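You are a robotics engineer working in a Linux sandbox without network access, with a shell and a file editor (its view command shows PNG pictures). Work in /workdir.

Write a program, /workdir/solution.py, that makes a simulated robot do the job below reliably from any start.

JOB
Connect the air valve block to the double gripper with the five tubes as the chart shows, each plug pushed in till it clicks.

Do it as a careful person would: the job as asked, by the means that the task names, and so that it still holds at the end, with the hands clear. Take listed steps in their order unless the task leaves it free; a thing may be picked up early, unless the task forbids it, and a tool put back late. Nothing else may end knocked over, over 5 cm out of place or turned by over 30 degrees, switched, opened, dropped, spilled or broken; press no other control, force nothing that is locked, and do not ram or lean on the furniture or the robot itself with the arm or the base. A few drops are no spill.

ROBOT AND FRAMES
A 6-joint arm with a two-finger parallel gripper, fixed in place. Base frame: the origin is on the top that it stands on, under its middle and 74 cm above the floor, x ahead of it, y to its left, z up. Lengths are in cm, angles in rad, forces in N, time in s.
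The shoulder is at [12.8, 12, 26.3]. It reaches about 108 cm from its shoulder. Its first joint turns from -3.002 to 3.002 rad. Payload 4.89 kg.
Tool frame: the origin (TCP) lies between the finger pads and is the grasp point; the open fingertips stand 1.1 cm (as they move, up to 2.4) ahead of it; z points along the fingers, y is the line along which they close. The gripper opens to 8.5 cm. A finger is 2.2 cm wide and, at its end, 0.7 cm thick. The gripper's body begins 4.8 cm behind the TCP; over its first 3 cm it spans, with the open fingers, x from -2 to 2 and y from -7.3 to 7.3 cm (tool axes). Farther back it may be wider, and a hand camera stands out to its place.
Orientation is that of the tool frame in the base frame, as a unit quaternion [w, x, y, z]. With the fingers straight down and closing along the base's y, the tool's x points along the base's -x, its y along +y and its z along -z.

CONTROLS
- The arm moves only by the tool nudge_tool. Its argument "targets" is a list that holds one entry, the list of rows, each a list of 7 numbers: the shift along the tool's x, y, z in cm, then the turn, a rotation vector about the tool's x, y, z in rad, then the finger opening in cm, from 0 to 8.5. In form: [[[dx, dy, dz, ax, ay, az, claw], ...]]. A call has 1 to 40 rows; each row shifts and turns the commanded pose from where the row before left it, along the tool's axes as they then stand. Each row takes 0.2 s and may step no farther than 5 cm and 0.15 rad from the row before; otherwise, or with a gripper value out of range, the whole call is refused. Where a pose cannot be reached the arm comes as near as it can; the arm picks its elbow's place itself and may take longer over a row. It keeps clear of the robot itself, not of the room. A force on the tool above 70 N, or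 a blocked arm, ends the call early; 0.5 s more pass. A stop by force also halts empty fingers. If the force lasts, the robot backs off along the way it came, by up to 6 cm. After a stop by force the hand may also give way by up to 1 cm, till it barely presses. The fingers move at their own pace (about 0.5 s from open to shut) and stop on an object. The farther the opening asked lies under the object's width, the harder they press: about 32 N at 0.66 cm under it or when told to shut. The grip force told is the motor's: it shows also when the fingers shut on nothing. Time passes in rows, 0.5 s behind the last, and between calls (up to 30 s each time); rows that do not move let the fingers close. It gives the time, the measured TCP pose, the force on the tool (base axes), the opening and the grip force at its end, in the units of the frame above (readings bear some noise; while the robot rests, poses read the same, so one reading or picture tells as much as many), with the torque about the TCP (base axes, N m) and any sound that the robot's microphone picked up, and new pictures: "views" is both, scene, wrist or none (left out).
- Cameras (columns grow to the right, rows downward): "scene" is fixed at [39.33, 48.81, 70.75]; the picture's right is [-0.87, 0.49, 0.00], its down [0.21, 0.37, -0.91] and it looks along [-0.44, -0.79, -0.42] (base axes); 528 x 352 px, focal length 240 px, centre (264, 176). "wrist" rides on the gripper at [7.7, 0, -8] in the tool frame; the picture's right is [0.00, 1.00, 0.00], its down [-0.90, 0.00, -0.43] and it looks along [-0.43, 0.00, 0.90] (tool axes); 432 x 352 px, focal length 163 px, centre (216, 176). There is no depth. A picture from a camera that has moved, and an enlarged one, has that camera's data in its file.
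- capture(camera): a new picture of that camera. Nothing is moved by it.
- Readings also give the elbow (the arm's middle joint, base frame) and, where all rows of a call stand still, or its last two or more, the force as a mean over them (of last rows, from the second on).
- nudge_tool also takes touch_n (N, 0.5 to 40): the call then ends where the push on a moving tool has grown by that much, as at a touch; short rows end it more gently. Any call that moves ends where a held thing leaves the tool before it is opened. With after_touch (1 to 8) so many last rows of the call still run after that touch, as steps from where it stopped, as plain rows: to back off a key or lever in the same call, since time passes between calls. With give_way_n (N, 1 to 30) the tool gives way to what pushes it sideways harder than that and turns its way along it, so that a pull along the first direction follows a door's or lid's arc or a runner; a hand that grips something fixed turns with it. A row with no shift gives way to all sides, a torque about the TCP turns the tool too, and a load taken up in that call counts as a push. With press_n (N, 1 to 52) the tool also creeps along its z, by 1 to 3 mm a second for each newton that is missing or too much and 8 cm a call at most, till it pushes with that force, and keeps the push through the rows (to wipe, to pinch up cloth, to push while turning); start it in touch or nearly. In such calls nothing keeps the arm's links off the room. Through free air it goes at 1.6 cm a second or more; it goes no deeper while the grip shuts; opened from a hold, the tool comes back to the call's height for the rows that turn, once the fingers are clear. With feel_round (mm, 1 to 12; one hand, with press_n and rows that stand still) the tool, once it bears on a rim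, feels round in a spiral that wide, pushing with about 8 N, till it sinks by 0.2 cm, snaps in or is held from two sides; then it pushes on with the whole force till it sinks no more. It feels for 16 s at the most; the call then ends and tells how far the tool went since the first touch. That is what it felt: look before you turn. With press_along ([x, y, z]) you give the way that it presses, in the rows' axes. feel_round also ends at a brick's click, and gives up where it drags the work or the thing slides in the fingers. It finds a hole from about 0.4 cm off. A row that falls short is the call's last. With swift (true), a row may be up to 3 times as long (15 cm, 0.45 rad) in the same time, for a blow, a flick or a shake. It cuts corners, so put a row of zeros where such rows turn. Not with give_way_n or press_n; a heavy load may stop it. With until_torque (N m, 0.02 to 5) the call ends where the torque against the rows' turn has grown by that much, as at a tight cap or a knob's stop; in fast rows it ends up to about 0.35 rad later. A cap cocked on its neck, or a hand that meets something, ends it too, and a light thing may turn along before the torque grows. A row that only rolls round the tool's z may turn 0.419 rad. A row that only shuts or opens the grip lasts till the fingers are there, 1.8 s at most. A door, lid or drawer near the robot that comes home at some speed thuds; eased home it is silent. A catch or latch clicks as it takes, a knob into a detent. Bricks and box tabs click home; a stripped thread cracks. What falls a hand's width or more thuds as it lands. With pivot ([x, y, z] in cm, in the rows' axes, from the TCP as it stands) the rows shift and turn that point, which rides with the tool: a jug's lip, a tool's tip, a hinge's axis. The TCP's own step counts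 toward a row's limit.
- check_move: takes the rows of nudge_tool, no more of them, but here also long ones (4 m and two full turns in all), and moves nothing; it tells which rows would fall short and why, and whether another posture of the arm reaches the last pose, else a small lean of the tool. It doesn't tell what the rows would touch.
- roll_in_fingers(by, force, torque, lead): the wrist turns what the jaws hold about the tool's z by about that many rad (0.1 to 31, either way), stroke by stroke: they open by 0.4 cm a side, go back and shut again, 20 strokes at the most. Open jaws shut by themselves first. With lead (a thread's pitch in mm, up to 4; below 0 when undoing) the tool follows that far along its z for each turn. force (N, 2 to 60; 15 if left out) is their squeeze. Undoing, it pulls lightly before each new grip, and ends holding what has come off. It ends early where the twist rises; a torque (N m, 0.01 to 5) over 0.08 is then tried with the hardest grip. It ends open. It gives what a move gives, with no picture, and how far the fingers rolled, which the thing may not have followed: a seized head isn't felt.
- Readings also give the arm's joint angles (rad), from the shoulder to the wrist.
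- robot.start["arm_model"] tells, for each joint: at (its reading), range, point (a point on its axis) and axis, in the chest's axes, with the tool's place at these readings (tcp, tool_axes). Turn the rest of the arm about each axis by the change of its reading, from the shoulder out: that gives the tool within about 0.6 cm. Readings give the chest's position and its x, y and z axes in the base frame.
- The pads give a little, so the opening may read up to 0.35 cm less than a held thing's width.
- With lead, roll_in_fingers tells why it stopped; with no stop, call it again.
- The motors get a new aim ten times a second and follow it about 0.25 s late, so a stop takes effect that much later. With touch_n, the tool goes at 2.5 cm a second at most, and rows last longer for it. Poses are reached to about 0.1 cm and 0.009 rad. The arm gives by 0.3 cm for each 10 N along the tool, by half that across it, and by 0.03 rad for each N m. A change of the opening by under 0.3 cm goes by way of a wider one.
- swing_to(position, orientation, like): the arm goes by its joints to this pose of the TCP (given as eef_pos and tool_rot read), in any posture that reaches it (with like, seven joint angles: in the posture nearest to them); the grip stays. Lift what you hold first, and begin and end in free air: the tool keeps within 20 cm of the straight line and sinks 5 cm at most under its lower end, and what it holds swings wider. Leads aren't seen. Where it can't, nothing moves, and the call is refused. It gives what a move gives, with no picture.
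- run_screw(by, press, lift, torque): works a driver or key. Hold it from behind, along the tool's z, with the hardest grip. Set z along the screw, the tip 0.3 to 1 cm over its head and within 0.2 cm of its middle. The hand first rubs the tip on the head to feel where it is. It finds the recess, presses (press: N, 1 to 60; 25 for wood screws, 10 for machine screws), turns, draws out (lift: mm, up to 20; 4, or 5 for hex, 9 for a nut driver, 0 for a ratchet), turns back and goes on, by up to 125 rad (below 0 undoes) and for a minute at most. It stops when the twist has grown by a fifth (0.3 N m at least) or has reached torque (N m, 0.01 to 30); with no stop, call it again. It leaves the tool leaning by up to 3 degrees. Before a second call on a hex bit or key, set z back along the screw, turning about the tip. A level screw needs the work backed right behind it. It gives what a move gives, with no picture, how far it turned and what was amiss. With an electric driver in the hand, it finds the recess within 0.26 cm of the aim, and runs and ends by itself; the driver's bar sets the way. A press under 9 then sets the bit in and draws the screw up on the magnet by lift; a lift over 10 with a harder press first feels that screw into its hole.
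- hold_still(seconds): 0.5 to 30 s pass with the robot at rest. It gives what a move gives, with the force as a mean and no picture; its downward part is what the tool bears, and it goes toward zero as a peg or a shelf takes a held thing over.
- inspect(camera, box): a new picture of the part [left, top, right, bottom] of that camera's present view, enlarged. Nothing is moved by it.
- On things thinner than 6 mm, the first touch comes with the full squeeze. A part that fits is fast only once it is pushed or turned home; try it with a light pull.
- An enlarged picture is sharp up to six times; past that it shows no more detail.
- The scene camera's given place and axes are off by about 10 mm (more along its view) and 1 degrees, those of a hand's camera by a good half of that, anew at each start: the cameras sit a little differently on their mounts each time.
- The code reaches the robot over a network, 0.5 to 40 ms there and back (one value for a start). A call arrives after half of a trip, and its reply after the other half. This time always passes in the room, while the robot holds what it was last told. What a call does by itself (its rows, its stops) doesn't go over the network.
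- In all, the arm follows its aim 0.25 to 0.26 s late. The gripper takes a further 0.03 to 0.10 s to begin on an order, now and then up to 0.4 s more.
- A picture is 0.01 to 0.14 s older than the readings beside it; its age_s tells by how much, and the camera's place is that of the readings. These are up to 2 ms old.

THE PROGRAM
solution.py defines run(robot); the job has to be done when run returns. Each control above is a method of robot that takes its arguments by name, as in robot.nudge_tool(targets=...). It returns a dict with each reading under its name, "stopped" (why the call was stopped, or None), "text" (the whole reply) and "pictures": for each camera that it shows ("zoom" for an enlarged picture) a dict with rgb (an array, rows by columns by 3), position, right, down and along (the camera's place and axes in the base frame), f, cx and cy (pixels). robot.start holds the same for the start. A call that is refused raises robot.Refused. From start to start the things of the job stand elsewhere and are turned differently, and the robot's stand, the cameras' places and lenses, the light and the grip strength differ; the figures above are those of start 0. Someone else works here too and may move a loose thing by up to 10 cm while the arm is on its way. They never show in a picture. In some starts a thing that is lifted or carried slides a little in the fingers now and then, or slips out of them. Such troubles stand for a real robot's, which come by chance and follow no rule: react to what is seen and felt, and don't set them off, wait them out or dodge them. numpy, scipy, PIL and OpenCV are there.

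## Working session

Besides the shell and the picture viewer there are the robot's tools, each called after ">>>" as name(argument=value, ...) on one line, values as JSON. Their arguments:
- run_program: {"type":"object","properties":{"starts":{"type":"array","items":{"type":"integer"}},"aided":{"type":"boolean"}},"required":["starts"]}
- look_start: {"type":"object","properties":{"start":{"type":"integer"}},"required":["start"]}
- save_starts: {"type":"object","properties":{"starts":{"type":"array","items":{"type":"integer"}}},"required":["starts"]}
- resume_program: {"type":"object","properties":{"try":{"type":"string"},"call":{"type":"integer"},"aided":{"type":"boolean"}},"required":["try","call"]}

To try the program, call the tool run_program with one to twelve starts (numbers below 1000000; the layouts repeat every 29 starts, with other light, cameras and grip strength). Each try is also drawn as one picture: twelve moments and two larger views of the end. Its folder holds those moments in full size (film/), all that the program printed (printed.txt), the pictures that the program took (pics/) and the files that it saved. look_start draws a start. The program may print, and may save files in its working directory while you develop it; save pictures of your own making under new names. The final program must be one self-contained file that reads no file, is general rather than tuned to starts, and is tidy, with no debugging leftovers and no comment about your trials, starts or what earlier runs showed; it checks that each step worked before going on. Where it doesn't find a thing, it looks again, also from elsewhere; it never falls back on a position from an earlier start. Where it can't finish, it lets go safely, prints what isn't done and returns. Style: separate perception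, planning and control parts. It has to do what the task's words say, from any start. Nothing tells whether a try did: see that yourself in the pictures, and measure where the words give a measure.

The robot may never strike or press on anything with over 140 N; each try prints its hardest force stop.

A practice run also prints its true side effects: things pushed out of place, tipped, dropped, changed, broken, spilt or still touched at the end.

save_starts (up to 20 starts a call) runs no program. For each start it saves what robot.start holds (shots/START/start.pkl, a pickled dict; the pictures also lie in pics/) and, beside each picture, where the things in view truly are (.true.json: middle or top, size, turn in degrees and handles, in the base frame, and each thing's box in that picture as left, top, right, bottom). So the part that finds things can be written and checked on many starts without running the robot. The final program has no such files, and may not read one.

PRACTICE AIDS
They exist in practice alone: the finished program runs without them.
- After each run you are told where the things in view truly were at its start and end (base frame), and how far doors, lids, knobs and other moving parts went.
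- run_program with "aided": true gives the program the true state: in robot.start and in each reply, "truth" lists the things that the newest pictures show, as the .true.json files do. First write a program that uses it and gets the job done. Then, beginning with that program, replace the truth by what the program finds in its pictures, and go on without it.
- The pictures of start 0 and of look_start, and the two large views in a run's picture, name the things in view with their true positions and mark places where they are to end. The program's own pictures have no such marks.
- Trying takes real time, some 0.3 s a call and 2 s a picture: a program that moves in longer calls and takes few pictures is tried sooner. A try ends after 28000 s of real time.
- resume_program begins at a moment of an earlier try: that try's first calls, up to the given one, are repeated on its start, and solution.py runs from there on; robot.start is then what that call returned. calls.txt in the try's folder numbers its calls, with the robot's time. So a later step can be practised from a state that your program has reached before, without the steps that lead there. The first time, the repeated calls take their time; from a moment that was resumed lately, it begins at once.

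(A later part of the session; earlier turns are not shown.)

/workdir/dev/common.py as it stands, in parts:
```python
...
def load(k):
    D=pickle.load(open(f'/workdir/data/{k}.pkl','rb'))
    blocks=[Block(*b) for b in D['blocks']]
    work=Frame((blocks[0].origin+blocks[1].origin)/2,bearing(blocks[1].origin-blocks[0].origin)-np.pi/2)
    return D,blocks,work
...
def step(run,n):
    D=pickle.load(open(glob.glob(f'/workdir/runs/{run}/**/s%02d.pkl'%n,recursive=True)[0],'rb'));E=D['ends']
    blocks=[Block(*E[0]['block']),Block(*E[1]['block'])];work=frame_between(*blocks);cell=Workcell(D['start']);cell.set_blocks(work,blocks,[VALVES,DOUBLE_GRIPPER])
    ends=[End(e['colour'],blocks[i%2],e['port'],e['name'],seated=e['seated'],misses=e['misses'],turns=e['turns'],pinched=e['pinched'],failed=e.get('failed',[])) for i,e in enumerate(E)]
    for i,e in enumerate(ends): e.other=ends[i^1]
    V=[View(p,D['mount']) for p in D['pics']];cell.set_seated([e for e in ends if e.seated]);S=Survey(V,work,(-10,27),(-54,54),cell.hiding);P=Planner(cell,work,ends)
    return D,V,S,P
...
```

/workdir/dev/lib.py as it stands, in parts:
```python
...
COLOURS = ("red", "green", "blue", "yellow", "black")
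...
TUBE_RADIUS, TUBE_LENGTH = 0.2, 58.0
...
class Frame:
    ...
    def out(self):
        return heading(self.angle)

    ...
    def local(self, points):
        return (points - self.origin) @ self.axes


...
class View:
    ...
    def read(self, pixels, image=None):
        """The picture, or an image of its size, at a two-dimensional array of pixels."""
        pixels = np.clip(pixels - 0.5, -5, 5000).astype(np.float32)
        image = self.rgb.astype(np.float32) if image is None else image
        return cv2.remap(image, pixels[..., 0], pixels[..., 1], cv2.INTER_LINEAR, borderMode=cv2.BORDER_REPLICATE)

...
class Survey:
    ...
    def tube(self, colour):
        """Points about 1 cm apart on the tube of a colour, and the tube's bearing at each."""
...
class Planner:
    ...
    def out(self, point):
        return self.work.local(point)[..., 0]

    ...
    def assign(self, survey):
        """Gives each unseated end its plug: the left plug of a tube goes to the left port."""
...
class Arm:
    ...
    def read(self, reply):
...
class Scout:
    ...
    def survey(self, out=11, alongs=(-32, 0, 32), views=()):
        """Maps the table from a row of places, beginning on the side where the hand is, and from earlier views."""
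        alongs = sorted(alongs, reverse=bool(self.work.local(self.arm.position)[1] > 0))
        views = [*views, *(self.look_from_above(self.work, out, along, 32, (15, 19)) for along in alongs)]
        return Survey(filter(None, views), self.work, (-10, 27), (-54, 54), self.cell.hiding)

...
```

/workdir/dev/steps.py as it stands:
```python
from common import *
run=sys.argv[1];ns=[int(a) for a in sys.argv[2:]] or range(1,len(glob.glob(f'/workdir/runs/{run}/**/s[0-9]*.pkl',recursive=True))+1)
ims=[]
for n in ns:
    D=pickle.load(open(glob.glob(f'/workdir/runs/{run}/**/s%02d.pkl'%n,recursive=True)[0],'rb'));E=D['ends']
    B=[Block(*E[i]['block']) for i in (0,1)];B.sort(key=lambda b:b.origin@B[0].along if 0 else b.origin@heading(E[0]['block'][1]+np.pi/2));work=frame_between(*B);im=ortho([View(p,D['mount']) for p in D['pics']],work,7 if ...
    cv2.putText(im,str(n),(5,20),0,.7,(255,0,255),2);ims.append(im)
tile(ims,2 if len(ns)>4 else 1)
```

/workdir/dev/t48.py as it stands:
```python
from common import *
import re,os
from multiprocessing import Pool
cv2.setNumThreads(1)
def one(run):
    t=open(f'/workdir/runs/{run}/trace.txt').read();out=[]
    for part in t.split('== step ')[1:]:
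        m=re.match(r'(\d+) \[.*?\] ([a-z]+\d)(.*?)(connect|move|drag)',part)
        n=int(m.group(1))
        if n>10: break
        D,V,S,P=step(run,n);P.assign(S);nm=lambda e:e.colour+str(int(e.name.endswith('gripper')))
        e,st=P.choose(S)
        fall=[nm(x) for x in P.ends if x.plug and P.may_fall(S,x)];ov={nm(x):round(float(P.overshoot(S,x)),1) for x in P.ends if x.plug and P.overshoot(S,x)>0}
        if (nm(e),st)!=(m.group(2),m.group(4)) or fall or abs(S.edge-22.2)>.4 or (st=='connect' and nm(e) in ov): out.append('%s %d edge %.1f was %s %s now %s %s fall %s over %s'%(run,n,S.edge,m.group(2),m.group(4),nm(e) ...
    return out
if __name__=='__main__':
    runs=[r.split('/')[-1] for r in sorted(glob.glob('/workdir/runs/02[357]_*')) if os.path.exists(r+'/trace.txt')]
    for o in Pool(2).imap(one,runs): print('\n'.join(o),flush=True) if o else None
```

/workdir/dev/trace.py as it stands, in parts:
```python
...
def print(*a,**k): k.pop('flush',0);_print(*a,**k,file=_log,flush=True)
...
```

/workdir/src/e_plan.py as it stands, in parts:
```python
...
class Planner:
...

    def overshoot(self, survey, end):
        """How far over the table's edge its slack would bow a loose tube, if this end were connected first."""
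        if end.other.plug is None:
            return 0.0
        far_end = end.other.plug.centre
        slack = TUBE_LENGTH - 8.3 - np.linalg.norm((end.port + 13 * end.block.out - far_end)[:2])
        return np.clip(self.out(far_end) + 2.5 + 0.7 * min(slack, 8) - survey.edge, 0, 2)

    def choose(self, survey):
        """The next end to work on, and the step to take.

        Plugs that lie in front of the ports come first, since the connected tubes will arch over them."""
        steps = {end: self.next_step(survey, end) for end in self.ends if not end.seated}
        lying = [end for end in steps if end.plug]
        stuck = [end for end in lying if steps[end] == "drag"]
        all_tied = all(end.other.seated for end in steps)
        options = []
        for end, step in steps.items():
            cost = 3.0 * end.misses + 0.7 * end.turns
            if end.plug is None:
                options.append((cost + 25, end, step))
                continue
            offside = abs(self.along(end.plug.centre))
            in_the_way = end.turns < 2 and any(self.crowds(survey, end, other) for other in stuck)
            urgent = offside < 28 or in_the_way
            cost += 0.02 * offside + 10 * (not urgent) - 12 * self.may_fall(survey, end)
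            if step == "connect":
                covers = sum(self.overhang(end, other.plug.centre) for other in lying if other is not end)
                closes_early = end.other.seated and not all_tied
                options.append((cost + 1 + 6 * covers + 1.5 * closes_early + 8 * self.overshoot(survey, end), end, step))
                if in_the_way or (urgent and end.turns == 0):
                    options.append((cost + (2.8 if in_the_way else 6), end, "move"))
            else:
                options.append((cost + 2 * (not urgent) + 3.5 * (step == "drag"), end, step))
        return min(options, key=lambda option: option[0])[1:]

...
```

>>> run_program(starts=[148,177,187,130,154,162,164,167,118,126,120,122])

```text
start 148: the program ran to its end; ended at 962 s after 466 calls; force stops 0; side effects: none; picture: runs/029_start148/film.png
truly, at the start (base frame, cm): blue air tube middle [43.2, -40.4, 0.3]; blue tube plug middle [43.8, -71.2, 0.7], turned 1.0 degrees; blue tube plug middle [42.5, -9.7, 0.7], turned -179.0 degrees; red air tube middle [40.4, -33.3, 0.3]; red tube plug middle [40.8, -64.0, 0.7], turned 1.0 degrees; red tube plug middle [40.0, -2.6, 0.7], turned -180.0 degrees; green air tube middle [35.5, -43.9, 0.3]; green tube plug middle [37.1, -13.2, 0.7], turned -3.0 degrees; yellow air tube middle [29.5, -21.6, 0.3]; yellow tube plug middle [32.1, -52.3, 0.7], turned 5.0 degrees; yellow tube plug middle [26.7, 9.0, 0.7], turned -175.0 degrees; black air tube middle [25.4, -36.7, 0.3]
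truly, at the end (base frame, cm): blue air tube middle [37.4, -42.1, 2.1]; blue tube plug middle [25.1, -28.2, 4.8], turned 70.0 degrees; red air tube middle [36.8, -39.2, 2.0]; red tube plug middle [25.1, -32.4, 4.8], turned 35.0 degrees; green air tube middle [37.8, -34.9, 1.8]; green tube plug middle [25.2, -54.0, 4.8], turned 88.0 degrees; green tube plug middle [25.1, -15.6, 4.8], turned -88.0 degrees; yellow air tube middle [36.6, -31.0, 2.0]; yellow tube plug middle [25.2, -49.8, 4.8], turned -92.0 degrees; yellow tube plug middle [25.1, -24.0, 4.8], turned 86.0 degrees; black air tube middle [36.2, -34.4, 2.0]; black tube plug middle [25.1, -45.6, 4.8], turned 95.0 degrees; black tube plug middle [25.1, -19.8, 4.8], turned 90.0 degrees
END seated 10 steps 13 calls 466 pics 68 clock 962.4 real 1006

start 177: the program ran to its end; ended at 986 s after 500 calls; force stops 0; side effects: none; picture: runs/029_start177/film.png
truly, at the start (base frame, cm): blue air tube middle [43.3, -40.4, 0.3]; blue tube plug middle [42.7, -9.7, 0.7], turned -179.0 degrees; red air tube middle [40.5, -33.3, 0.3]; red tube plug middle [40.1, -2.6, 0.7], turned -180.0 degrees; green air tube middle [35.6, -43.9, 0.3]; green tube plug middle [37.2, -13.2, 0.7], turned -3.0 degrees; yellow air tube middle [29.7, -21.6, 0.3]; yellow tube plug middle [32.2, -52.3, 0.7], turned 5.0 degrees; yellow tube plug middle [26.8, 9.0, 0.7], turned -175.0 degrees; black air tube middle [25.6, -36.7, 0.3]; black tube plug middle [24.4, -5.9, 0.7], turned 2.0 degrees
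truly, at the end (base frame, cm): blue air tube middle [37.5, -41.9, 2.1]; blue tube plug middle [25.3, -28.2, 4.8], turned -75.0 degrees; red air tube middle [36.9, -39.1, 2.0]; red tube plug middle [25.3, -32.4, 4.8], turned 89.0 degrees; green air tube middle [38.0, -35.0, 1.8]; green tube plug middle [25.3, -54.0, 4.8], turned 176.0 degrees; green tube plug middle [25.3, -15.6, 4.8], turned -87.0 degrees; yellow air tube middle [37.7, -32.3, 1.8]; yellow tube plug middle [25.3, -49.8, 4.8], turned -92.0 degrees; yellow tube plug middle [25.3, -24.0, 4.8], turned 86.0 degrees; black air tube middle [32.7, -34.6, 1.9]; black tube plug middle [25.3, -45.6, 4.8], turned 114.0 degrees; black tube plug middle [25.3, -19.8, 4.8], turned 90.0 degrees
END seated 10 steps 13 calls 500 pics 68 clock 985.7 real 983

start 187: the program ran to its end; ended at 1131 s after 579 calls; force stops 0; side effects: none; picture: runs/029_start187/film.png
truly, at the start (base frame, cm): blue air tube middle [57.2, -20.8, 0.4]; blue tube plug middle [81.4, -39.5, 0.7], turned 52.0 degrees; blue tube plug middle [33.7, -2.0, 0.7], turned -152.0 degrees; red air tube middle [47.4, -9.8, 0.3]; red tube plug middle [65.8, -34.4, 0.7], turned -144.0 degrees; red tube plug middle [29.2, 15.0, 0.7], turned 34.0 degrees; green air tube middle [56.6, -12.2, 0.3]; green tube plug middle [78.6, -33.7, 0.7], turned 46.0 degrees; green tube plug middle [36.3, 10.7, 0.7], turned -148.0 degrees; yellow air tube middle [35.8, -5.6, 0.3]; yellow tube plug middle [58.1, -26.7, 0.7], turned 46.0 degrees; yellow tube plug middle [13.5, 15.6, 0.7], turned -134.0 degrees; black air tube middle [48.7, -3.8, 0.4]; black tube plug middle [65.6, -28.8, 0.7], turned 40.0 degrees; black tube plug middle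 [30.8, 20.4, 0.7], turned -132.0 degrees
truly, at the end (base frame, cm): blue air tube middle [57.5, -10.9, 1.9]; blue tube plug middle [37.8, -9.1, 4.8], turned -44.0 degrees; red air tube middle [56.1, -10.0, 1.8]; red tube plug middle [40.8, -12.1, 4.8], turned 139.0 degrees; green air tube middle [52.4, -6.3, 1.8]; green tube plug middle [56.1, -27.4, 4.8], turned 137.0 degrees; green tube plug middle [28.9, -0.2, 4.8], turned 130.0 degrees; yellow air tube middle [53.1, -5.9, 1.8]; yellow tube plug middle [53.1, -24.4, 4.8], turned 139.0 degrees; yellow tube plug middle [34.9, -6.2, 4.8], turned 134.0 degrees; black air tube middle [53.5, -5.8, 2.0]; black tube plug middle [50.1, -21.5, 4.8], turned -46.0 degrees; black tube plug middle [31.9, -3.2, 4.8], turned -45.0 degrees
END seated 10 steps 15 calls 579 pics 76 clock 1130.8 real 1180

start 130: the program ran to its end; ended at 832 s after 410 calls; force stops 0; side effects: none; picture: runs/029_start130/film.png
truly, at the start (base frame, cm): blue air tube middle [43.5, -45.5, 0.3]; blue tube plug middle [40.2, -76.0, 0.7], turned 172.0 degrees; blue tube plug middle [47.3, -15.0, 0.7], turned 173.0 degrees; red air tube middle [47.9, -25.7, 0.3]; red tube plug middle [45.1, -56.2, 0.7], turned 4.0 degrees; red tube plug middle [49.0, 5.1, 0.7], turned 176.0 degrees; green air tube middle [45.0, -39.3, 0.4]; green tube plug middle [48.7, -69.8, 0.7], turned 8.0 degrees; green tube plug middle [40.7, -8.8, 0.7], turned -173.0 degrees; yellow air tube middle [34.8, -28.6, 0.3]; yellow tube plug middle [37.3, -59.2, 0.7], turned 5.0 degrees; yellow tube plug middle [32.0, 2.0, 0.7], turned -175.0 degrees; black air tube middle [31.1, -42.2, 0.3]; black tube plug middle [29.8, -72.9, 0.7], turned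 -1.0 degrees; black tube plug middle [32.4, -11.4, 0.7], turned -2.0 degrees; air line chart middle [0.2, -53.0, 13.3], turned 78.0 degrees
truly, at the end (base frame, cm): blue air tube middle [41.8, -36.3, 1.8]; blue tube plug middle [30.3, -23.2, 4.8], turned -8.0 degrees; red air tube middle [42.9, -35.2, 2.0]; red tube plug middle [30.3, -27.4, 4.8], turned 87.0 degrees; green air tube middle [42.7, -31.3, 1.9]; green tube plug middle [30.3, -49.0, 4.8], turned -96.0 degrees; green tube plug middle [30.3, -10.6, 4.8], turned -89.0 degrees; yellow air tube middle [39.2, -29.1, 1.7]; yellow tube plug middle [30.3, -44.8, 4.8], turned -92.0 degrees; yellow tube plug middle [30.3, -19.0, 4.8], turned 88.0 degrees; black air tube middle [38.3, -32.0, 1.9]; black tube plug middle [30.4, -40.6, 4.8], turned -91.0 degrees; black tube plug middle [30.3, -14.8, 4.8], turned -78.0 degrees
END seated 10 steps 12 calls 410 pics 64 clock 831.7 real 904

start 154: the program ran to its end; ended at 1044 s after 547 calls; force stops 0; side effects: none; picture: runs/029_start154/film.png
truly, at the start (base frame, cm): blue air tube middle [47.8, -50.1, 0.4]; blue tube plug middle [44.1, -19.8, 0.7], turned -167.0 degrees; red air tube middle [45.4, -45.3, 0.3]; red tube plug middle [47.2, -14.7, 0.7], turned -1.0 degrees; green air tube middle [44.0, -38.0, 0.3]; green tube plug middle [45.8, -7.3, 0.7], turned -6.0 degrees; yellow air tube middle [31.2, -39.1, 0.3]; yellow tube plug middle [30.6, -8.3, 0.7], turned -179.0 degrees; black air tube middle [36.5, -48.3, 0.3]; black tube plug middle [35.2, -17.5, 0.7], turned 3.0 degrees
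truly, at the end (base frame, cm): blue air tube middle [42.8, -48.0, 2.0]; blue tube plug middle [30.2, -33.2, 4.8], turned 83.0 degrees; red air tube middle [45.0, -49.5, 1.9]; red tube plug middle [30.2, -37.4, 4.8], turned 75.0 degrees; green air tube middle [42.7, -39.0, 1.9]; green tube plug middle [30.2, -59.0, 4.8], turned 106.0 degrees; green tube plug middle [30.3, -20.6, 4.8], turned -97.0 degrees; yellow air tube middle [35.5, -39.3, 1.6]; yellow tube plug middle [30.2, -54.8, 4.8], turned -93.0 degrees; yellow tube plug middle [30.2, -29.0, 4.8], turned 90.0 degrees; black air tube middle [42.9, -40.5, 1.6]; black tube plug middle [30.2, -50.6, 4.8], turned 90.0 degrees; black tube plug middle [30.2, -24.8, 4.8], turned 84.0 degrees
END seated 10 steps 15 calls 547 pics 76 clock 1043.8 real 1032

start 162: the program ran to its end; ended at 1246 s after 608 calls; force stops 0; side effects: none; picture: runs/029_start162/film.png
truly, at the start (base frame, cm): blue air tube middle [48.6, -35.3, 0.3]; blue tube plug middle [48.5, -66.0, 0.7], turned 0.0 degrees; blue tube plug middle [48.7, -4.5, 0.7], turned 179.0 degrees; red air tube middle [44.8, -39.0, 0.3]; red tube plug middle [45.3, -69.8, 0.7], turned 0.0 degrees; red tube plug middle [44.3, -8.3, 0.7], turned 1.0 degrees; green air tube middle [34.0, -53.3, 0.3]; green tube plug middle [31.2, -83.8, 0.7], turned -2.0 degrees; yellow air tube middle [36.9, -34.7, 0.5]; yellow tube plug middle [39.6, -7.4, 0.7], turned -150.0 degrees; black air tube middle [39.1, -47.5, 0.3]; black tube plug middle [42.4, -78.0, 0.7], turned 6.0 degrees; black tube plug middle [35.4, -17.0, 0.7], turned -175.0 degrees; air line chart middle [3.3, -67.2, 13.3], turned 84.0 degrees
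truly, at the end (base frame, cm): blue air tube middle [43.2, -47.9, 2.0]; blue tube plug middle [30.2, -33.2, 4.8], turned 89.0 degrees; red air tube middle [43.4, -45.7, 2.0]; red tube plug middle [30.2, -37.4, 4.8], turned 80.0 degrees; green air tube middle [41.8, -41.6, 1.9]; green tube plug middle [30.2, -59.0, 4.8], turned 92.0 degrees; green tube plug middle [30.2, -20.6, 4.8], turned 90.0 degrees; yellow air tube middle [41.8, -43.8, 2.1]; yellow tube plug middle [30.3, -54.8, 4.8], turned -20.0 degrees; yellow tube plug middle [30.2, -29.0, 4.8], turned -89.0 degrees; black air tube middle [42.1, -41.2, 1.9]; black tube plug middle [30.3, -50.6, 4.8], turned -91.0 degrees; black tube plug middle [30.2, -24.8, 4.8], turned 76.0 degrees
END seated 10 steps 17 calls 608 pics 85 clock 1246.1 real 1297

start 164: the program ran to its end; ended at 1021 s after 546 calls; force stops 0; side effects: none; picture: runs/029_start164/film.png
truly, at the start (base frame, cm): blue air tube middle [46.0, -43.1, 0.4]; blue tube plug middle [45.6, -13.1, 0.7], turned -17.0 degrees; red air tube middle [46.7, -32.8, 0.3]; red tube plug middle [44.4, -63.2, 0.7], turned 5.0 degrees; red tube plug middle [49.2, -2.4, 0.7], turned 175.0 degrees; green air tube middle [40.1, -43.7, 0.3]; green tube plug middle [40.5, -13.1, 0.7], turned 178.0 degrees; yellow air tube middle [36.1, -30.3, 0.3]; yellow tube plug middle [30.3, -60.3, 0.7], turned -17.0 degrees; yellow tube plug middle [36.8, 0.3, 0.7], turned -177.0 degrees; black air tube middle [35.3, -45.5, 0.3]; black tube plug middle [35.6, -14.8, 0.7], turned -1.0 degrees
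truly, at the end (base frame, cm): blue air tube middle [42.4, -41.9, 2.1]; blue tube plug middle [30.2, -28.2, 4.8], turned 86.0 degrees; red air tube middle [43.2, -40.6, 2.3]; red tube plug middle [30.2, -32.4, 4.8], turned 90.0 degrees; green air tube middle [42.1, -36.3, 1.7]; green tube plug middle [30.2, -54.0, 4.8], turned -91.0 degrees; green tube plug middle [30.2, -15.6, 4.8], turned -89.0 degrees; yellow air tube middle [41.8, -33.4, 2.0]; yellow tube plug middle [30.2, -49.8, 4.8], turned 99.0 degrees; yellow tube plug middle [30.2, -24.0, 4.8], turned 89.0 degrees; black air tube middle [42.8, -35.1, 1.8]; black tube plug middle [30.3, -45.6, 4.8], turned -79.0 degrees; black tube plug middle [30.3, -19.8, 4.8], turned -88.0 degrees
END seated 10 steps 14 calls 546 pics 72 clock 1021.4 real 1119

start 167: the program ran to its end; ended at 1932 s after 985 calls; force stops 0; side effects: none; picture: runs/029_start167/film.png
truly, at the start (base frame, cm): blue air tube middle [42.9, -41.6, 0.3]; blue tube plug middle [43.6, -72.4, 0.7], turned 1.0 degrees; blue tube plug middle [42.2, -10.9, 0.7], turned -179.0 degrees; red air tube middle [28.9, -29.4, 0.4]; red tube plug middle [31.6, -58.5, 0.7], turned 167.0 degrees; green air tube middle [37.1, -48.8, 0.3]; green tube plug middle [37.2, -79.5, 0.7], turned 2.0 degrees; green tube plug middle [37.0, -18.0, 0.7], turned 0.0 degrees; yellow air tube middle [32.2, -39.9, 0.3]; yellow tube plug middle [33.8, -70.6, 0.7], turned 3.0 degrees; black air tube middle [27.3, -50.0, 0.3]; black tube plug middle [27.2, -80.7, 0.7], turned -2.0 degrees
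truly, at the end (base frame, cm): blue air tube middle [43.5, -69.0, -7.7]; blue tube plug middle [25.3, -67.3, 4.8], turned 93.0 degrees; red air tube middle [33.4, -52.4, 2.4]; red tube plug middle [25.2, -63.2, 4.8], turned 91.0 degrees; red tube plug middle [25.2, -37.4, 4.8], turned -89.0 degrees; green air tube middle [31.6, -44.8, 2.6]; green tube plug middle [25.3, -59.0, 4.8], turned 95.0 degrees; green tube plug middle [25.2, -20.6, 4.8], turned -89.0 degrees; yellow air tube middle [38.1, -46.7, 1.8]; yellow tube plug middle [25.2, -54.8, 4.8], turned -110.0 degrees; yellow tube plug middle [25.1, -29.0, 4.8], turned 87.0 degrees; black air tube middle [30.7, -47.6, 3.4]; black tube plug middle [25.2, -50.6, 4.8], turned -93.0 degrees; black tube plug middle [25.1, -24.8, 4.8], turned -91.0 degrees
END seated 9 steps 34 calls 985 pics 187 clock 1932.4 real 2136

start 118: the program ran to its end; ended at 848 s after 467 calls; force stops 0; side effects: none; picture: runs/029_start118/film.png
truly, at the start (base frame, cm): blue air tube middle [40.6, -54.7, 0.3]; blue tube plug middle [40.9, -85.3, 0.7], turned 3.0 degrees; blue tube plug middle [40.9, -24.1, 0.7], turned 145.0 degrees; red air tube middle [39.6, -42.9, 0.4]; red tube plug middle [41.1, -73.6, 0.7], turned 5.0 degrees; red tube plug middle [38.4, -12.2, 0.7], turned -177.0 degrees; green air tube middle [34.6, -55.8, 0.3]; green tube plug middle [33.1, -86.5, 0.7], turned -1.0 degrees; green tube plug middle [36.0, -25.1, 0.7], turned -2.0 degrees; yellow air tube middle [29.6, -38.9, 0.3]; yellow tube plug middle [32.0, -69.5, 0.7], turned 5.0 degrees; yellow tube plug middle [27.1, -8.2, 0.7], turned -175.0 degrees; black air tube middle [27.7, -46.4, 0.3]; black tube plug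 middle [30.2, -77.0, 0.7], turned 6.0 degrees; black tube plug middle [25.2, -15.7, 0.7], turned 5.0 degrees; air line chart middle [-0.6, -67.8, 13.3], turned 94.0 degrees
truly, at the end (base frame, cm): blue air tube middle [38.9, -54.6, 1.9]; blue tube plug middle [25.3, -38.2, 4.8], turned 71.0 degrees; red air tube middle [37.3, -49.3, 2.2]; red tube plug middle [25.4, -42.4, 4.8], turned -82.0 degrees; green air tube middle [37.6, -45.3, 1.6]; green tube plug middle [25.3, -64.0, 4.8], turned 129.0 degrees; green tube plug middle [25.3, -25.6, 4.8], turned -89.0 degrees; yellow air tube middle [39.1, -43.5, 1.6]; yellow tube plug middle [25.3, -59.8, 4.8], turned -91.0 degrees; yellow tube plug middle [25.3, -34.0, 4.8], turned -53.0 degrees; black air tube middle [30.5, -42.0, 1.8]; black tube plug middle [25.3, -55.6, 4.8], turned -90.0 degrees; black tube plug middle [25.3, -29.8, 4.8], turned 89.0 degrees
END seated 10 steps 11 calls 467 pics 60 clock 847.7 real 837

start 126: the program ran to its end; ended at 904 s after 453 calls; force stops 0; side effects: none; picture: runs/029_start126/film.png
truly, at the start (base frame, cm): blue air tube middle [48.5, -52.9, 0.4]; blue tube plug middle [50.3, -83.5, 0.7], turned -174.0 degrees; blue tube plug middle [46.8, -22.3, 0.7], turned 15.0 degrees; red air tube middle [45.2, -43.4, 0.4]; red tube plug middle [42.7, -73.8, 0.7], turned 165.0 degrees; red tube plug middle [48.1, -13.0, 0.7], turned 4.0 degrees; green air tube middle [43.0, -51.1, 0.3]; green tube plug middle [43.8, -81.8, 0.7], turned 179.0 degrees; green tube plug middle [42.5, -20.3, 0.7], turned 1.0 degrees; yellow air tube middle [39.1, -41.5, 0.3]; yellow tube plug middle [38.5, -72.2, 0.7], turned -1.0 degrees; yellow tube plug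 middle [39.4, -10.7, 0.7], turned 179.0 degrees; black air tube middle [31.9, -46.1, 0.3]; black tube plug middle [34.2, -76.8, 0.7], turned 6.0 degrees; black tube plug middle [29.6, -15.4, 0.7], turned 4.0 degrees; air line chart middle [-0.9, -66.7, 13.3], turned 79.0 degrees
truly, at the end (base frame, cm): blue air tube middle [41.3, -50.8, 2.5]; blue tube plug middle [30.3, -72.4, 4.8], turned 89.0 degrees; blue tube plug middle [30.3, -38.2, 4.8], turned -101.0 degrees; red air tube middle [41.5, -48.6, 2.1]; red tube plug middle [30.4, -68.2, 4.8], turned 91.0 degrees; red tube plug middle [30.3, -42.4, 4.8], turned 89.0 degrees; green air tube middle [42.8, -44.4, 1.8]; green tube plug middle [30.3, -64.0, 4.8], turned 100.0 degrees; green tube plug middle [30.3, -25.6, 4.8], turned -83.0 degrees; yellow air tube middle [42.1, -43.1, 1.7]; yellow tube plug middle [30.3, -59.8, 4.8], turned -92.0 degrees; yellow tube plug middle [30.3, -34.0, 4.8], turned 85.0 degrees; black air tube middle [38.4, -40.3, 2.1]; black tube plug middle [30.3, -55.6, 4.8], turned -89.0 degrees; black tube plug middle [30.3, -29.8, 4.8], turned 90.0 degrees
END seated 10 steps 12 calls 453 pics 64 clock 904.5 real 927

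start 120: the program ran to its end; ended at 891 s after 459 calls; force stops 0; side effects: none; picture: runs/029_start120/film.png
truly, at the start (base frame, cm): blue air tube middle [46.2, -46.6, 0.4]; blue tube plug middle [44.8, -77.0, 0.7], turned -178.0 degrees; blue tube plug middle [45.6, -16.1, 0.7], turned 8.0 degrees; red air tube middle [45.9, -36.0, 0.4]; red tube plug middle [45.3, -66.6, 0.7], turned -179.0 degrees; red tube plug middle [47.1, -5.4, 0.7], turned 2.0 degrees; green air tube middle [41.6, -43.8, 0.3]; green tube plug middle [41.6, -74.5, 0.7], turned 1.0 degrees; green tube plug middle [41.7, -13.0, 0.7], turned 0.0 degrees; yellow air tube middle [45.8, -33.8, 0.3]; yellow tube plug middle [49.1, -64.3, 0.7], turned 3.0 degrees; yellow tube plug middle [42.0, -3.3, 0.7], turned -174.0 degrees; black air tube middle [34.9, -42.3, 0.3]; black tube plug middle [36.3, -73.0, 0.7], turned 4.0 degrees; black tube plug middle [33.6, -11.6, 0.7], turned 3.0 degrees
truly, at the end (base frame, cm): blue air tube middle [42.4, -46.8, 2.0]; blue tube plug middle [30.2, -33.2, 4.8], turned 82.0 degrees; red air tube middle [42.6, -44.8, 1.9]; red tube plug middle [30.2, -37.4, 4.8], turned -76.0 degrees; green air tube middle [42.2, -40.6, 1.7]; green tube plug middle [30.2, -59.0, 4.8], turned 111.0 degrees; green tube plug middle [30.2, -20.6, 4.8], turned 74.0 degrees; yellow air tube middle [44.7, -40.2, 1.9]; yellow tube plug middle [30.2, -54.8, 4.8], turned -108.0 degrees; yellow tube plug middle [30.2, -29.0, 4.8], turned -32.0 degrees; black air tube middle [37.5, -42.1, 1.9]; black tube plug middle [30.2, -50.6, 4.8], turned -84.0 degrees; black tube plug middle [30.3, -24.8, 4.8], turned 92.0 degrees
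END seated 10 steps 12 calls 459 pics 64 clock 890.5 real 907

start 122: the program ran to its end; ended at 993 s after 483 calls; force stops 0; side effects: none; picture: runs/029_start122/film.png
truly, at the start (base frame, cm): blue air tube middle [38.7, -58.4, 0.3]; blue tube plug middle [37.9, -89.2, 0.7], turned -1.0 degrees; blue tube plug middle [39.4, -27.7, 0.7], turned 179.0 degrees; red air tube middle [44.5, -46.3, 0.3]; red tube plug middle [45.2, -77.1, 0.7], turned 3.0 degrees; red tube plug middle [43.6, -15.6, 0.7], turned -180.0 degrees; green air tube middle [30.5, -59.8, 0.3]; green tube plug middle [31.5, -90.5, 0.7], turned 177.0 degrees; green tube plug middle [31.8, -29.2, 0.7], turned -9.0 degrees; yellow air tube middle [43.5, -43.0, 0.5]; yellow tube plug middle [40.1, -72.6, 0.7], turned -178.0 degrees; yellow tube plug middle [48.2, -13.8, 0.7], turned 12.0 degrees; black air tube middle [32.7, -52.3, 0.3]; black tube plug middle [29.4, -82.7, 0.7], turned -6.0 degrees; black tube plug middle [34.7, -21.8, 0.7], turned 176.0 degrees
truly, at the end (base frame, cm): blue air tube middle [43.6, -54.3, 1.8]; blue tube plug middle [30.2, -72.4, 4.8], turned 88.0 degrees; blue tube plug middle [30.2, -38.2, 4.8], turned 87.0 degrees; red air tube middle [44.0, -51.4, 1.8]; red tube plug middle [30.2, -68.2, 4.8], turned 93.0 degrees; red tube plug middle [30.2, -42.4, 4.8], turned 94.0 degrees; green air tube middle [39.7, -45.7, 1.8]; green tube plug middle [30.2, -64.0, 4.8], turned -90.0 degrees; green tube plug middle [30.2, -25.6, 4.8], turned 90.0 degrees; yellow air tube middle [45.0, -46.7, 2.1]; yellow tube plug middle [30.2, -59.8, 4.8], turned 94.0 degrees; yellow tube plug middle [30.2, -34.0, 4.8], turned -88.0 degrees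; black air tube middle [38.6, -47.2, 2.0]; black tube plug middle [30.2, -55.6, 4.8], turned -90.0 degrees; black tube plug middle [30.2, -29.8, 4.8], turned 90.0 degrees
END seated 10 steps 14 calls 483 pics 71 clock 993.3 real 1002
```

```bash
cd /workdir && python3 dev/brief.py 029_start167 | cut -c1-200; cd dev; python3 steps.py 029_start167 1 2 3 4 5 6 7 8 9 10 11 12
```

```text
##### 029_start167
1 [42] red0 @[ 7.24 -14.27] -1.75 move G(-1 -0.50 -0.1 0.42 1.7) to[6, -31]
2 [68] yellow0 @[ 9.32 -26.3 ] -1.57 connect
3 [106] yellow1 @[ 6.05 36.46] 1.40 connect
4 [142] blue0 @[ 20.23 -27.93] -1.57 connect
5 [182] black1 @[ 1.3 23.81] 1.75 drag | unseen ['blue1'] at[5, 2] to[15, -13]
6 [211] green1 @[12.59 25.51] 1.57 connect | unseen ['blue1'] G(1 0.62 -0.2 0.33 2.6)
7 [247] black1 @[2.88 6.89] 2.62 connect | unseen ['blue1']
8 [287] red1 @[ 4.17 29.76] 1.57 connect | unseen ['blue1'] G(1 0.62 -0.3 0.26 2.6) { [293] row 6: touch}
9 [332] green0 @[ 12.49 -30.81] -1.57 connect | unseen ['blue1']
10 [377] black0 @[ 2.58 -34.86] -1.75 connect | unseen ['blue1']
11 [414] red0 @[ 8.73 -34.23] -1.92 connect | unseen ['blue1']
12 [450] blue1 drag | unseen ['blue1'] at[18, -17] to[10, -7] { [459] row 5: touch} !a move was stopped in row 5: the force on the tool
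13 [476] blue1 drag | unseen ['blue1'] at[20, -17] to[8, -6]
14 [503] blue1 drag | unseen ['blue1'] at[19, -13] to[7, -12] { [517] row 14: touch}
15 [529] blue1 drag | unseen ['blue1'] at[17, -15] to[12, -31] { [535] row 6: touch} !met something.
16 [550] blue1 drag | unseen ['blue1'] at[20, -14] to[9, -10] { [556] row 6: touch}
17 [579] blue1 drag | unseen ['blue1'] at[22, -12] to[9, -13] !not shut on the blue tube.
18 [603] blue1 drag | unseen ['blue1'] !the blue tube is not seen near its end.
19 [621] blue1 drag | unseen ['blue1'] at[21, -13] to[8, -11]
20 [652] blue1 drag | unseen ['blue1'] at[15, -15] to[12, -30] { [659] row 6: touch} !met something.
21 [679] blue1 drag | unseen ['blue1'] at[15, -15] to[14, -32] !met something.
22 [698] blue1 drag | unseen ['blue1'] at[19, -13] to[9, -12]
23 [727] blue1 drag | unseen ['blue1'] at[15, -14] to[15, -32] { [733] row 6: touch} !met something.
24 [751] blue1 drag | unseen ['blue1'] at[20, -14] to[9, -11]
25 [777] blue1 drag | unseen ['blue1'] at[16, -16] to[14, -31] { [780] row 6: touch} !met something.
26 [795] blue1 drag | unseen ['blue1'] at[8, -17] to[6, -35] { [799] row 6: touch} !met something.
27 [815] blue1 drag | unseen ['blue1'] at[8, -17] to[8, -35] { [821] row 6: touch} !met something.
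28 [836] blue1 drag | unseen ['blue1'] at[8, -17] to[6, -35] { [840] row 6: touch} !met something.
29 [853] blue1 drag | unseen ['blue1'] at[8, -17] to[8, -35] { [858] row 6: touch} !met something.
30 [873] blue1 drag | unseen ['blue1'] at[8, -17] to[8, -35] { [880] row 6: touch} !met something.
31 [897] blue1 drag | unseen ['blue1'] at[15, -15] to[15, -32] !met something.
32 [922] blue1 drag | unseen ['blue1'] at[19, -15] to[7, -8]
33 [947] blue1 drag | unseen ['blue1'] at[20, -13] to[15, -32]
34 [971] blue1 drag | unseen ['blue1'] at[16, -21] to[6, -31] { [975] row 6: touch} !the blue tube is not connected to port 2 of the gr
```

View /workdir/dev/o.png

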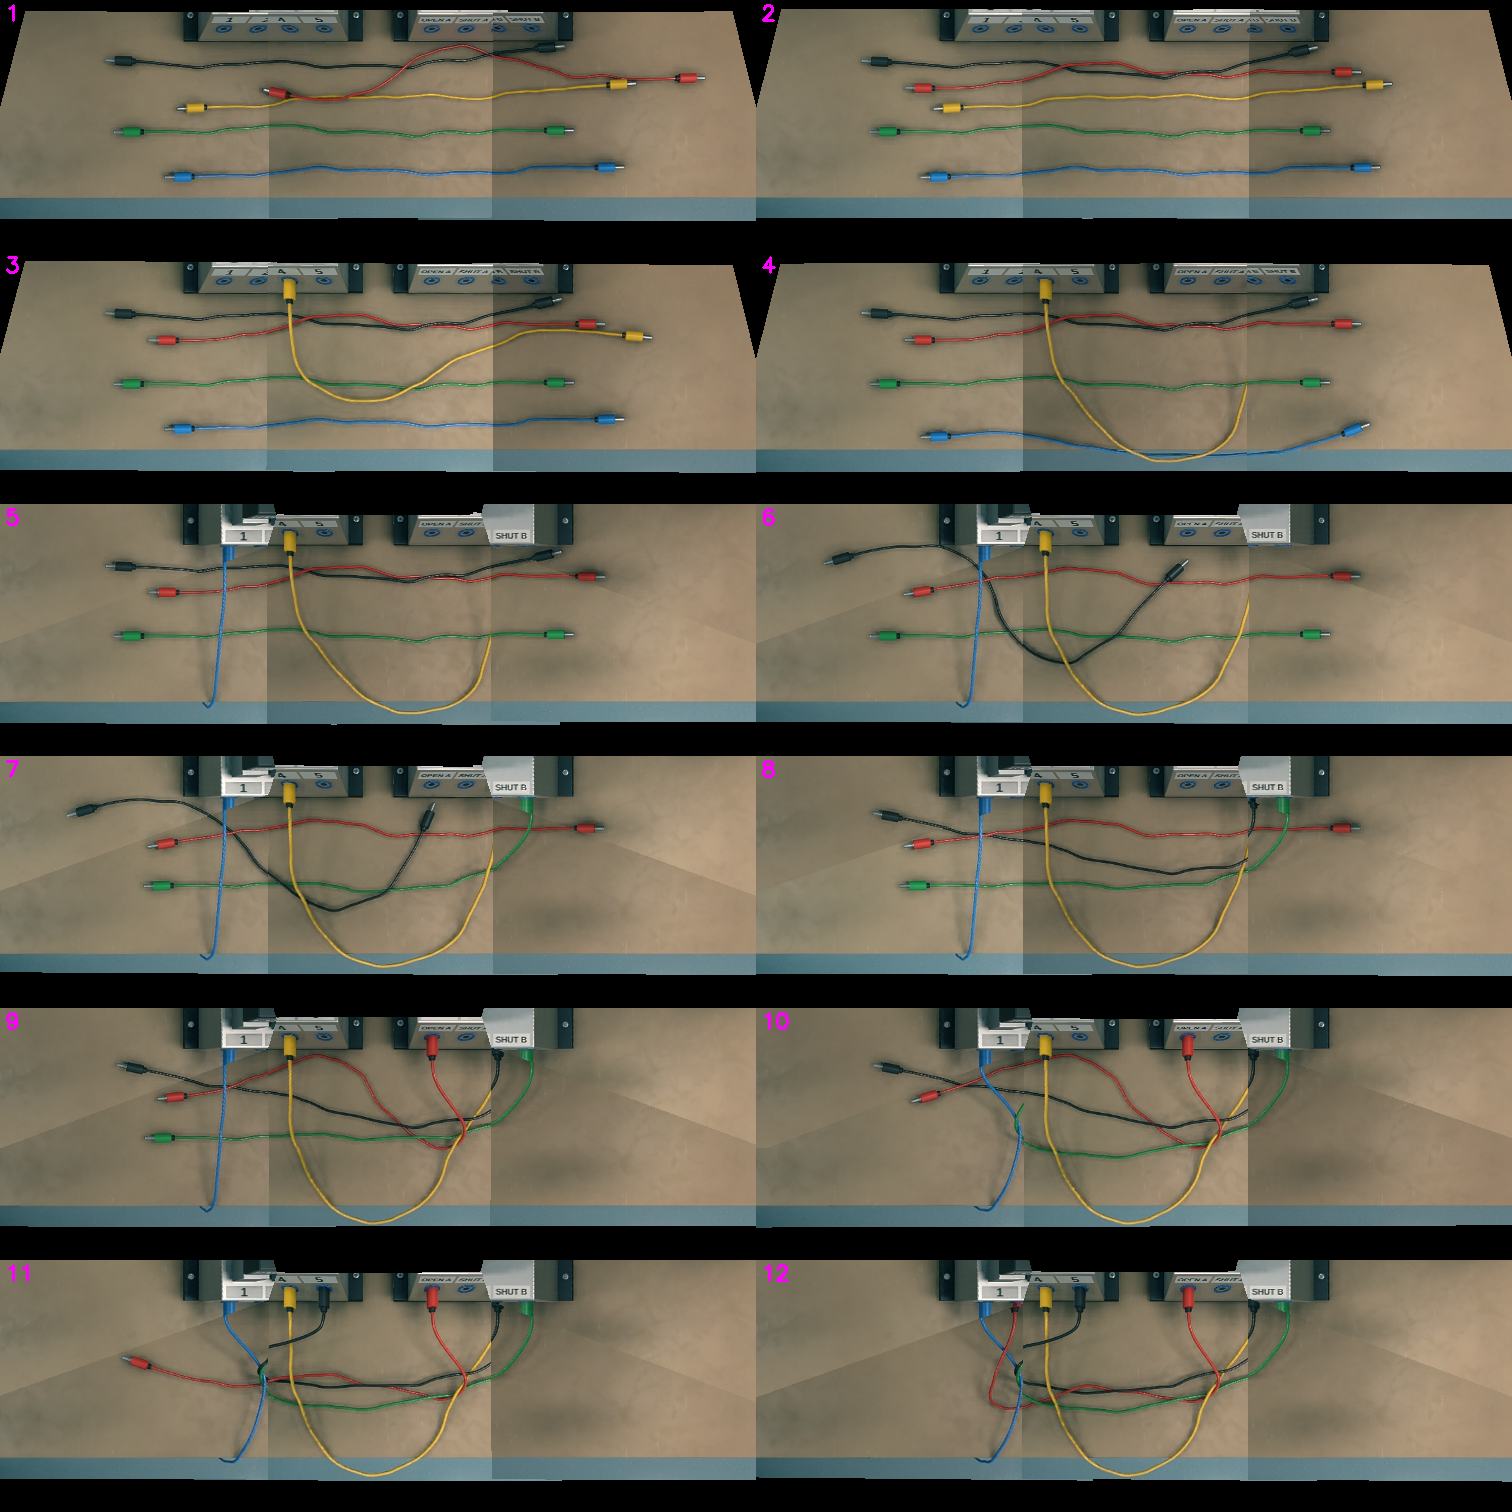

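```bash
cd /workdir/dev && cat > t53.py <<'E'
from common import *
import re,os
from multiprocessing import Pool
cv2.setNumThreads(1)
def one(run):
    fn=f'/workdir/data/tubes_{run}.pkl'
    if os.path.exists(fn): return
    t=open(f'/workdir/runs/{run}/trace.txt').read();out=[]
    for part in t.split('== step ')[1:]:
        m=re.match(r'(\d+) \[.*?\] ([a-z]+)(\d)(.*?)(connect|move|drag)',part);n=int(m.group(1))
        if n>18: break
        D,V,S,P=step(run,n);P.assign(S);w=P.work
        out.append(dict(n=n,colour=m.group(2),k=int(m.group(3)),step=m.group(5),ok='push_home  -> True' in part,laid='laying_pose' in part,
            tubes={c:w.local(S.tube(c)[0])[:,:2] for c in COLOURS},seated=[e.seated for e in P.ends],plugs=[w.local(e.plug.centre)[:2] if e.plug else None for e in P.ends]))
    pickle.dump(out,open(fn,'wb'))
if __name__=='__main__':
    runs=[r.split('/')[-1] for r in sorted(glob.glob('/workdir/runs/02[235789]_*')) if os.path.exists(r+'/trace.txt')]
    Pool(2).map(one,runs,1);print(len(runs))
E
time python3 t53.py
```

```text
Still running in the background as job /tmp/bash_jobs.1000/0dcc3eda39bc (pid 9359).
```

```bash
cd /workdir/dev && cat > t54.py <<'E'
from common import *
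def mx(T):
    T=T[(np.abs(T[:,1])<42)];return np.sort(T[:,0])[-4] if len(T)>8 else np.nan
rows=[];loops=[]
for f in sorted(glob.glob('/workdir/data/tubes_*.pkl')):
    A=pickle.load(open(f,'rb'));run=f.split('tubes_')[1][:-4]
    for a,b in zip(A,A[1:]):
        ci=COLOURS.index(a['colour']);kind=a['step'] if not a['ok'] else 'close' if a['seated'][2*ci+1-a['k']] else 'first'
        if kind=='connect': kind='move'
        if kind=='close': loops.append((a['colour'],mx(a['tubes'][a['colour']]),mx(b['tubes'][a['colour']]),sum(a['seated'])))
        for i,c in enumerate(COLOURS):
            ns=b['seated'][2*i]+b['seated'][2*i+1]
            if ns==2: continue
            m0,m1=mx(a['tubes'][c]),mx(b['tubes'][c])
            p0=max([p[0] for p in a['plugs'][2*i:2*i+2] if p is not None],default=np.nan);p1=max([p[0] for p in b['plugs'][2*i:2*i+2] if p is not None],default=np.nan)
            if (m1>21 and m1-m0>1) or (p1>20.3 and p1-p0>.5): rows.append((c!=a['colour'],kind,'%-13s %2d %s %s%d  -> %s (%d seated) tube %.1f>%.1f plug %.1f>%.1f  actor max %.1f>%.1f'%(run,a['n'],kind,a['colour'],a['k'],c,ns,m0,m1,p0,p1,mx(a['tubes'][a['colour']]),mx(b['tubes'][a['colour']]))))
for r in sorted(rows): print(r[2])
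for c in COLOURS:
    L=np.array([l[1:] for l in loops if l[0]==c]);print(c,len(L),np.nanpercentile(L[:,1],[10,50,75,90,100]))
E
python3 t54.py
```

```text
023_start75    5 drag yellow0  -> yellow (0 seated) tube 15.8>25.3 plug 10.5>8.0  actor max 15.8>25.3
022_start30    6 first blue1  -> blue (1 seated) tube 17.6>22.3 plug 17.6>17.7  actor max 17.6>22.3
022_start35    4 first yellow0  -> yellow (1 seated) tube 20.1>22.3 plug 18.9>18.9  actor max 20.1>22.3
022_start61    6 first blue1  -> blue (1 seated) tube 19.4>24.1 plug 19.4>19.5  actor max 19.4>24.1
023_start58    7 first blue1  -> blue (1 seated) tube 19.9>24.5 plug 20.1>20.7  actor max 19.9>24.5
023_start73    8 first blue1  -> blue (1 seated) tube 19.7>23.7 plug 19.5>19.3  actor max 19.7>23.7
023_start90    3 first blue1  -> blue (1 seated) tube 18.9>22.6 plug 19.0>19.0  actor max 18.9>22.6
025_start102   5 first blue1  -> blue (1 seated) tube 19.8>24.0 plug 19.5>19.3  actor max 19.8>24.0
025_start92    4 first blue1  -> blue (1 seated) tube 19.8>21.1 plug 19.6>19.1  actor max 19.8>21.1
027_start22    4 first blue1  -> blue (1 seated) tube 18.7>23.1 plug 17.8>15.4  actor max 18.7>23.1
029_start154  14 first red0  -> red (1 seated) tube 19.5>21.8 plug 17.7>17.7  actor max 19.5>21.8
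022_start42    6 move red0  -> red (0 seated) tube 10.7>19.1 plug 11.6>20.9  actor max 10.7>19.1
023_start60    1 move yellow0  -> yellow (0 seated) tube 7.1>19.6 plug 7.4>20.6  actor max 7.1>19.6
023_start90    2 move black0  -> black (0 seated) tube 2.0>20.1 plug 2.2>21.0  actor max 2.0>20.1
027_start22    1 move red0  -> red (0 seated) tube 8.1>20.0 plug 7.3>21.0  actor max 8.1>20.0
028_start133   6 move blue0  -> blue (0 seated) tube 19.7>23.2 plug 19.3>18.7  actor max 19.7>23.2
022_start38    9 close blue0  -> red (1 seated) tube 20.0>22.6 plug 16.4>15.9  actor max 18.6>20.6
022_start42   14 close red1  -> green (1 seated) tube 18.1>22.7 plug 13.5>13.2  actor max 12.7>17.2
025_start88    8 close red1  -> blue (1 seated) tube 20.2>22.6 plug 17.7>17.7  actor max 19.1>21.8
025_start93    8 close red1  -> yellow (1 seated) tube 19.7>21.2 plug 19.7>19.6  actor max 17.1>19.1
027_start22   11 close green0  -> blue (1 seated) tube 18.5>22.8 plug 15.6>15.5  actor max 20.0>17.6
029_start118   6 close yellow1  -> red (1 seated) tube 15.6>21.1 plug 14.2>15.5  actor max 12.5>20.3
029_start167   3 close yellow1  -> blue (0 seated) tube 18.7>22.8 plug 19.1>20.2  actor max 15.1>21.7
023_start60    2 first black0  -> yellow (0 seated) tube 19.6>19.2 plug 20.6>21.8  actor max 4.4>13.6
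027_start22    2 move blue0  -> red (0 seated) tube 20.0>19.2 plug 21.0>21.6  actor max 18.8>18.8
red 59 [15.63 19.05 21.06 23.17 24.19]
green 53 [12.74 15.35 16.63 17.43 18.26]
blue 50 [16.06 19.55 21.2  21.36 21.58]
yellow 46 [13.86 19.12 21.12 22.99 23.77]
black 41 [10.35 14.79 17.78 19.37 24.15]
```

```bash
cd /workdir && rm -rf src_029 && cp -r src src_029 && python3 - <<'E'
p='src/e_plan.py';s=open(p).read()
a=s.index('    def overshoot');b=s.index('    def choose')
s=s[:a]+'''    def edge_cost(self, survey, end):
        """The risk that connecting an end sends a tube over the table's edge.

        At a tube's first end, its own slack bows outwards.  At its second, its loop sweeps other tubes before it."""
        if end.other.seated:
            exposed = [other for other in self.ends
                       if other.plug and other is not end and self.out(other.plug.centre) > survey.edge - 5.5]
            return max((2.0 if other.other.seated else 13.0 for other in exposed), default=0.0)
        if end.other.plug is None:
            return 0.0
        far_end = end.other.plug.centre
        slack = TUBE_LENGTH - 8.3 - np.linalg.norm((end.port + 13 * end.block.out - far_end)[:2])
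        return 8 * np.clip(self.out(far_end) + 2.5 + 0.7 * min(slack, 8) - survey.edge, 0, 2)

'''+s[b:]
s=s.replace("8 * self.overshoot(survey, end)","self.edge_cost(survey, end)")
open(p,'w').write(s)
E
sh dev/mk.sh dev/trace.py; cd dev; sed -i "s/P.overshoot/P.edge_cost/g; s/02\[357\]_\*/029_*/; s/if n>10: break/if n>13: break/; s/e,st=P.choose(S)/e,st=P.choose(S)/" t48.py; time python3 t48.py
```

```text
029_start120 8 edge 22.5 was black1 connect now red1 connect fall [] over {'green1': 2.0, 'blue1': 2.0, 'yellow1': 2.0, 'black1': 2.0}
029_start122 6 edge 22.3 was green1 connect now black0 drag fall [] over {'red1': 13.0, 'green1': 13.0, 'blue0': 13.0, 'yellow0': 13.3}
029_start126 7 edge 22.3 was green0 connect now red1 connect fall [] over {'green0': 2.0, 'blue1': 2.0, 'yellow1': 2.0, 'black1': 2.0}
029_start130 5 edge 22.3 was yellow1 connect now yellow1 move fall [] over {'red1': 13.0, 'blue1': 13.0, 'yellow1': 13.0}
029_start130 9 edge 22.2 was black0 connect now black0 connect fall [] over {'red1': 2.0, 'green0': 2.0, 'blue1': 2.0, 'black0': 2.0}
029_start130 10 edge 22.3 was green0 connect now green0 connect fall [] over {'red1': 2.0, 'green0': 2.0, 'blue1': 2.0}
029_start154 9 edge 22.4 was black0 connect now blue0 connect fall [] over {'red1': 13.2, 'green1': 13.0, 'blue1': 16.0, 'yellow1': 13.0, 'black0': 13.0}
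029_start154 10 edge 22.4 was yellow1 connect now blue0 connect fall [] over {'red1': 13.2, 'green1': 13.0, 'blue1': 16.0, 'yellow1': 13.0}
029_start154 11 edge 22.4 was green1 connect now blue0 connect fall [] over {'red1': 13.2, 'green1': 13.0, 'blue1': 16.0}
029_start154 13 edge 22.4 was blue1 connect now red0 connect fall [] over {'red1': 9.3, 'blue1': 13.0}
029_start162 7 edge 22.3 was green1 connect now blue0 move fall [] over {'red1': 12.5, 'green1': 13.0, 'blue1': 16.0}
029_start164 10 edge 22.2 was black0 connect now black0 connect fall [] over {'green0': 2.0, 'blue1': 2.0, 'yellow1': 2.0, 'black0': 2.0}
029_start164 11 edge 22.2 was green0 connect now red1 connect fall [] over {'green0': 2.0, 'blue1': 2.0, 'yellow1': 2.0}
029_start167 3 edge 22.3 was yellow1 connect now yellow1 move fall [] over {'blue1': 16.0, 'yellow1': 13.0}
029_start167 4 edge 22.2 was blue0 connect now blue0 connect fall ['blue0'] over {'blue1': 16.0}
real	6m54.875s
user	12m27.096s
sys	0m3.762s
```

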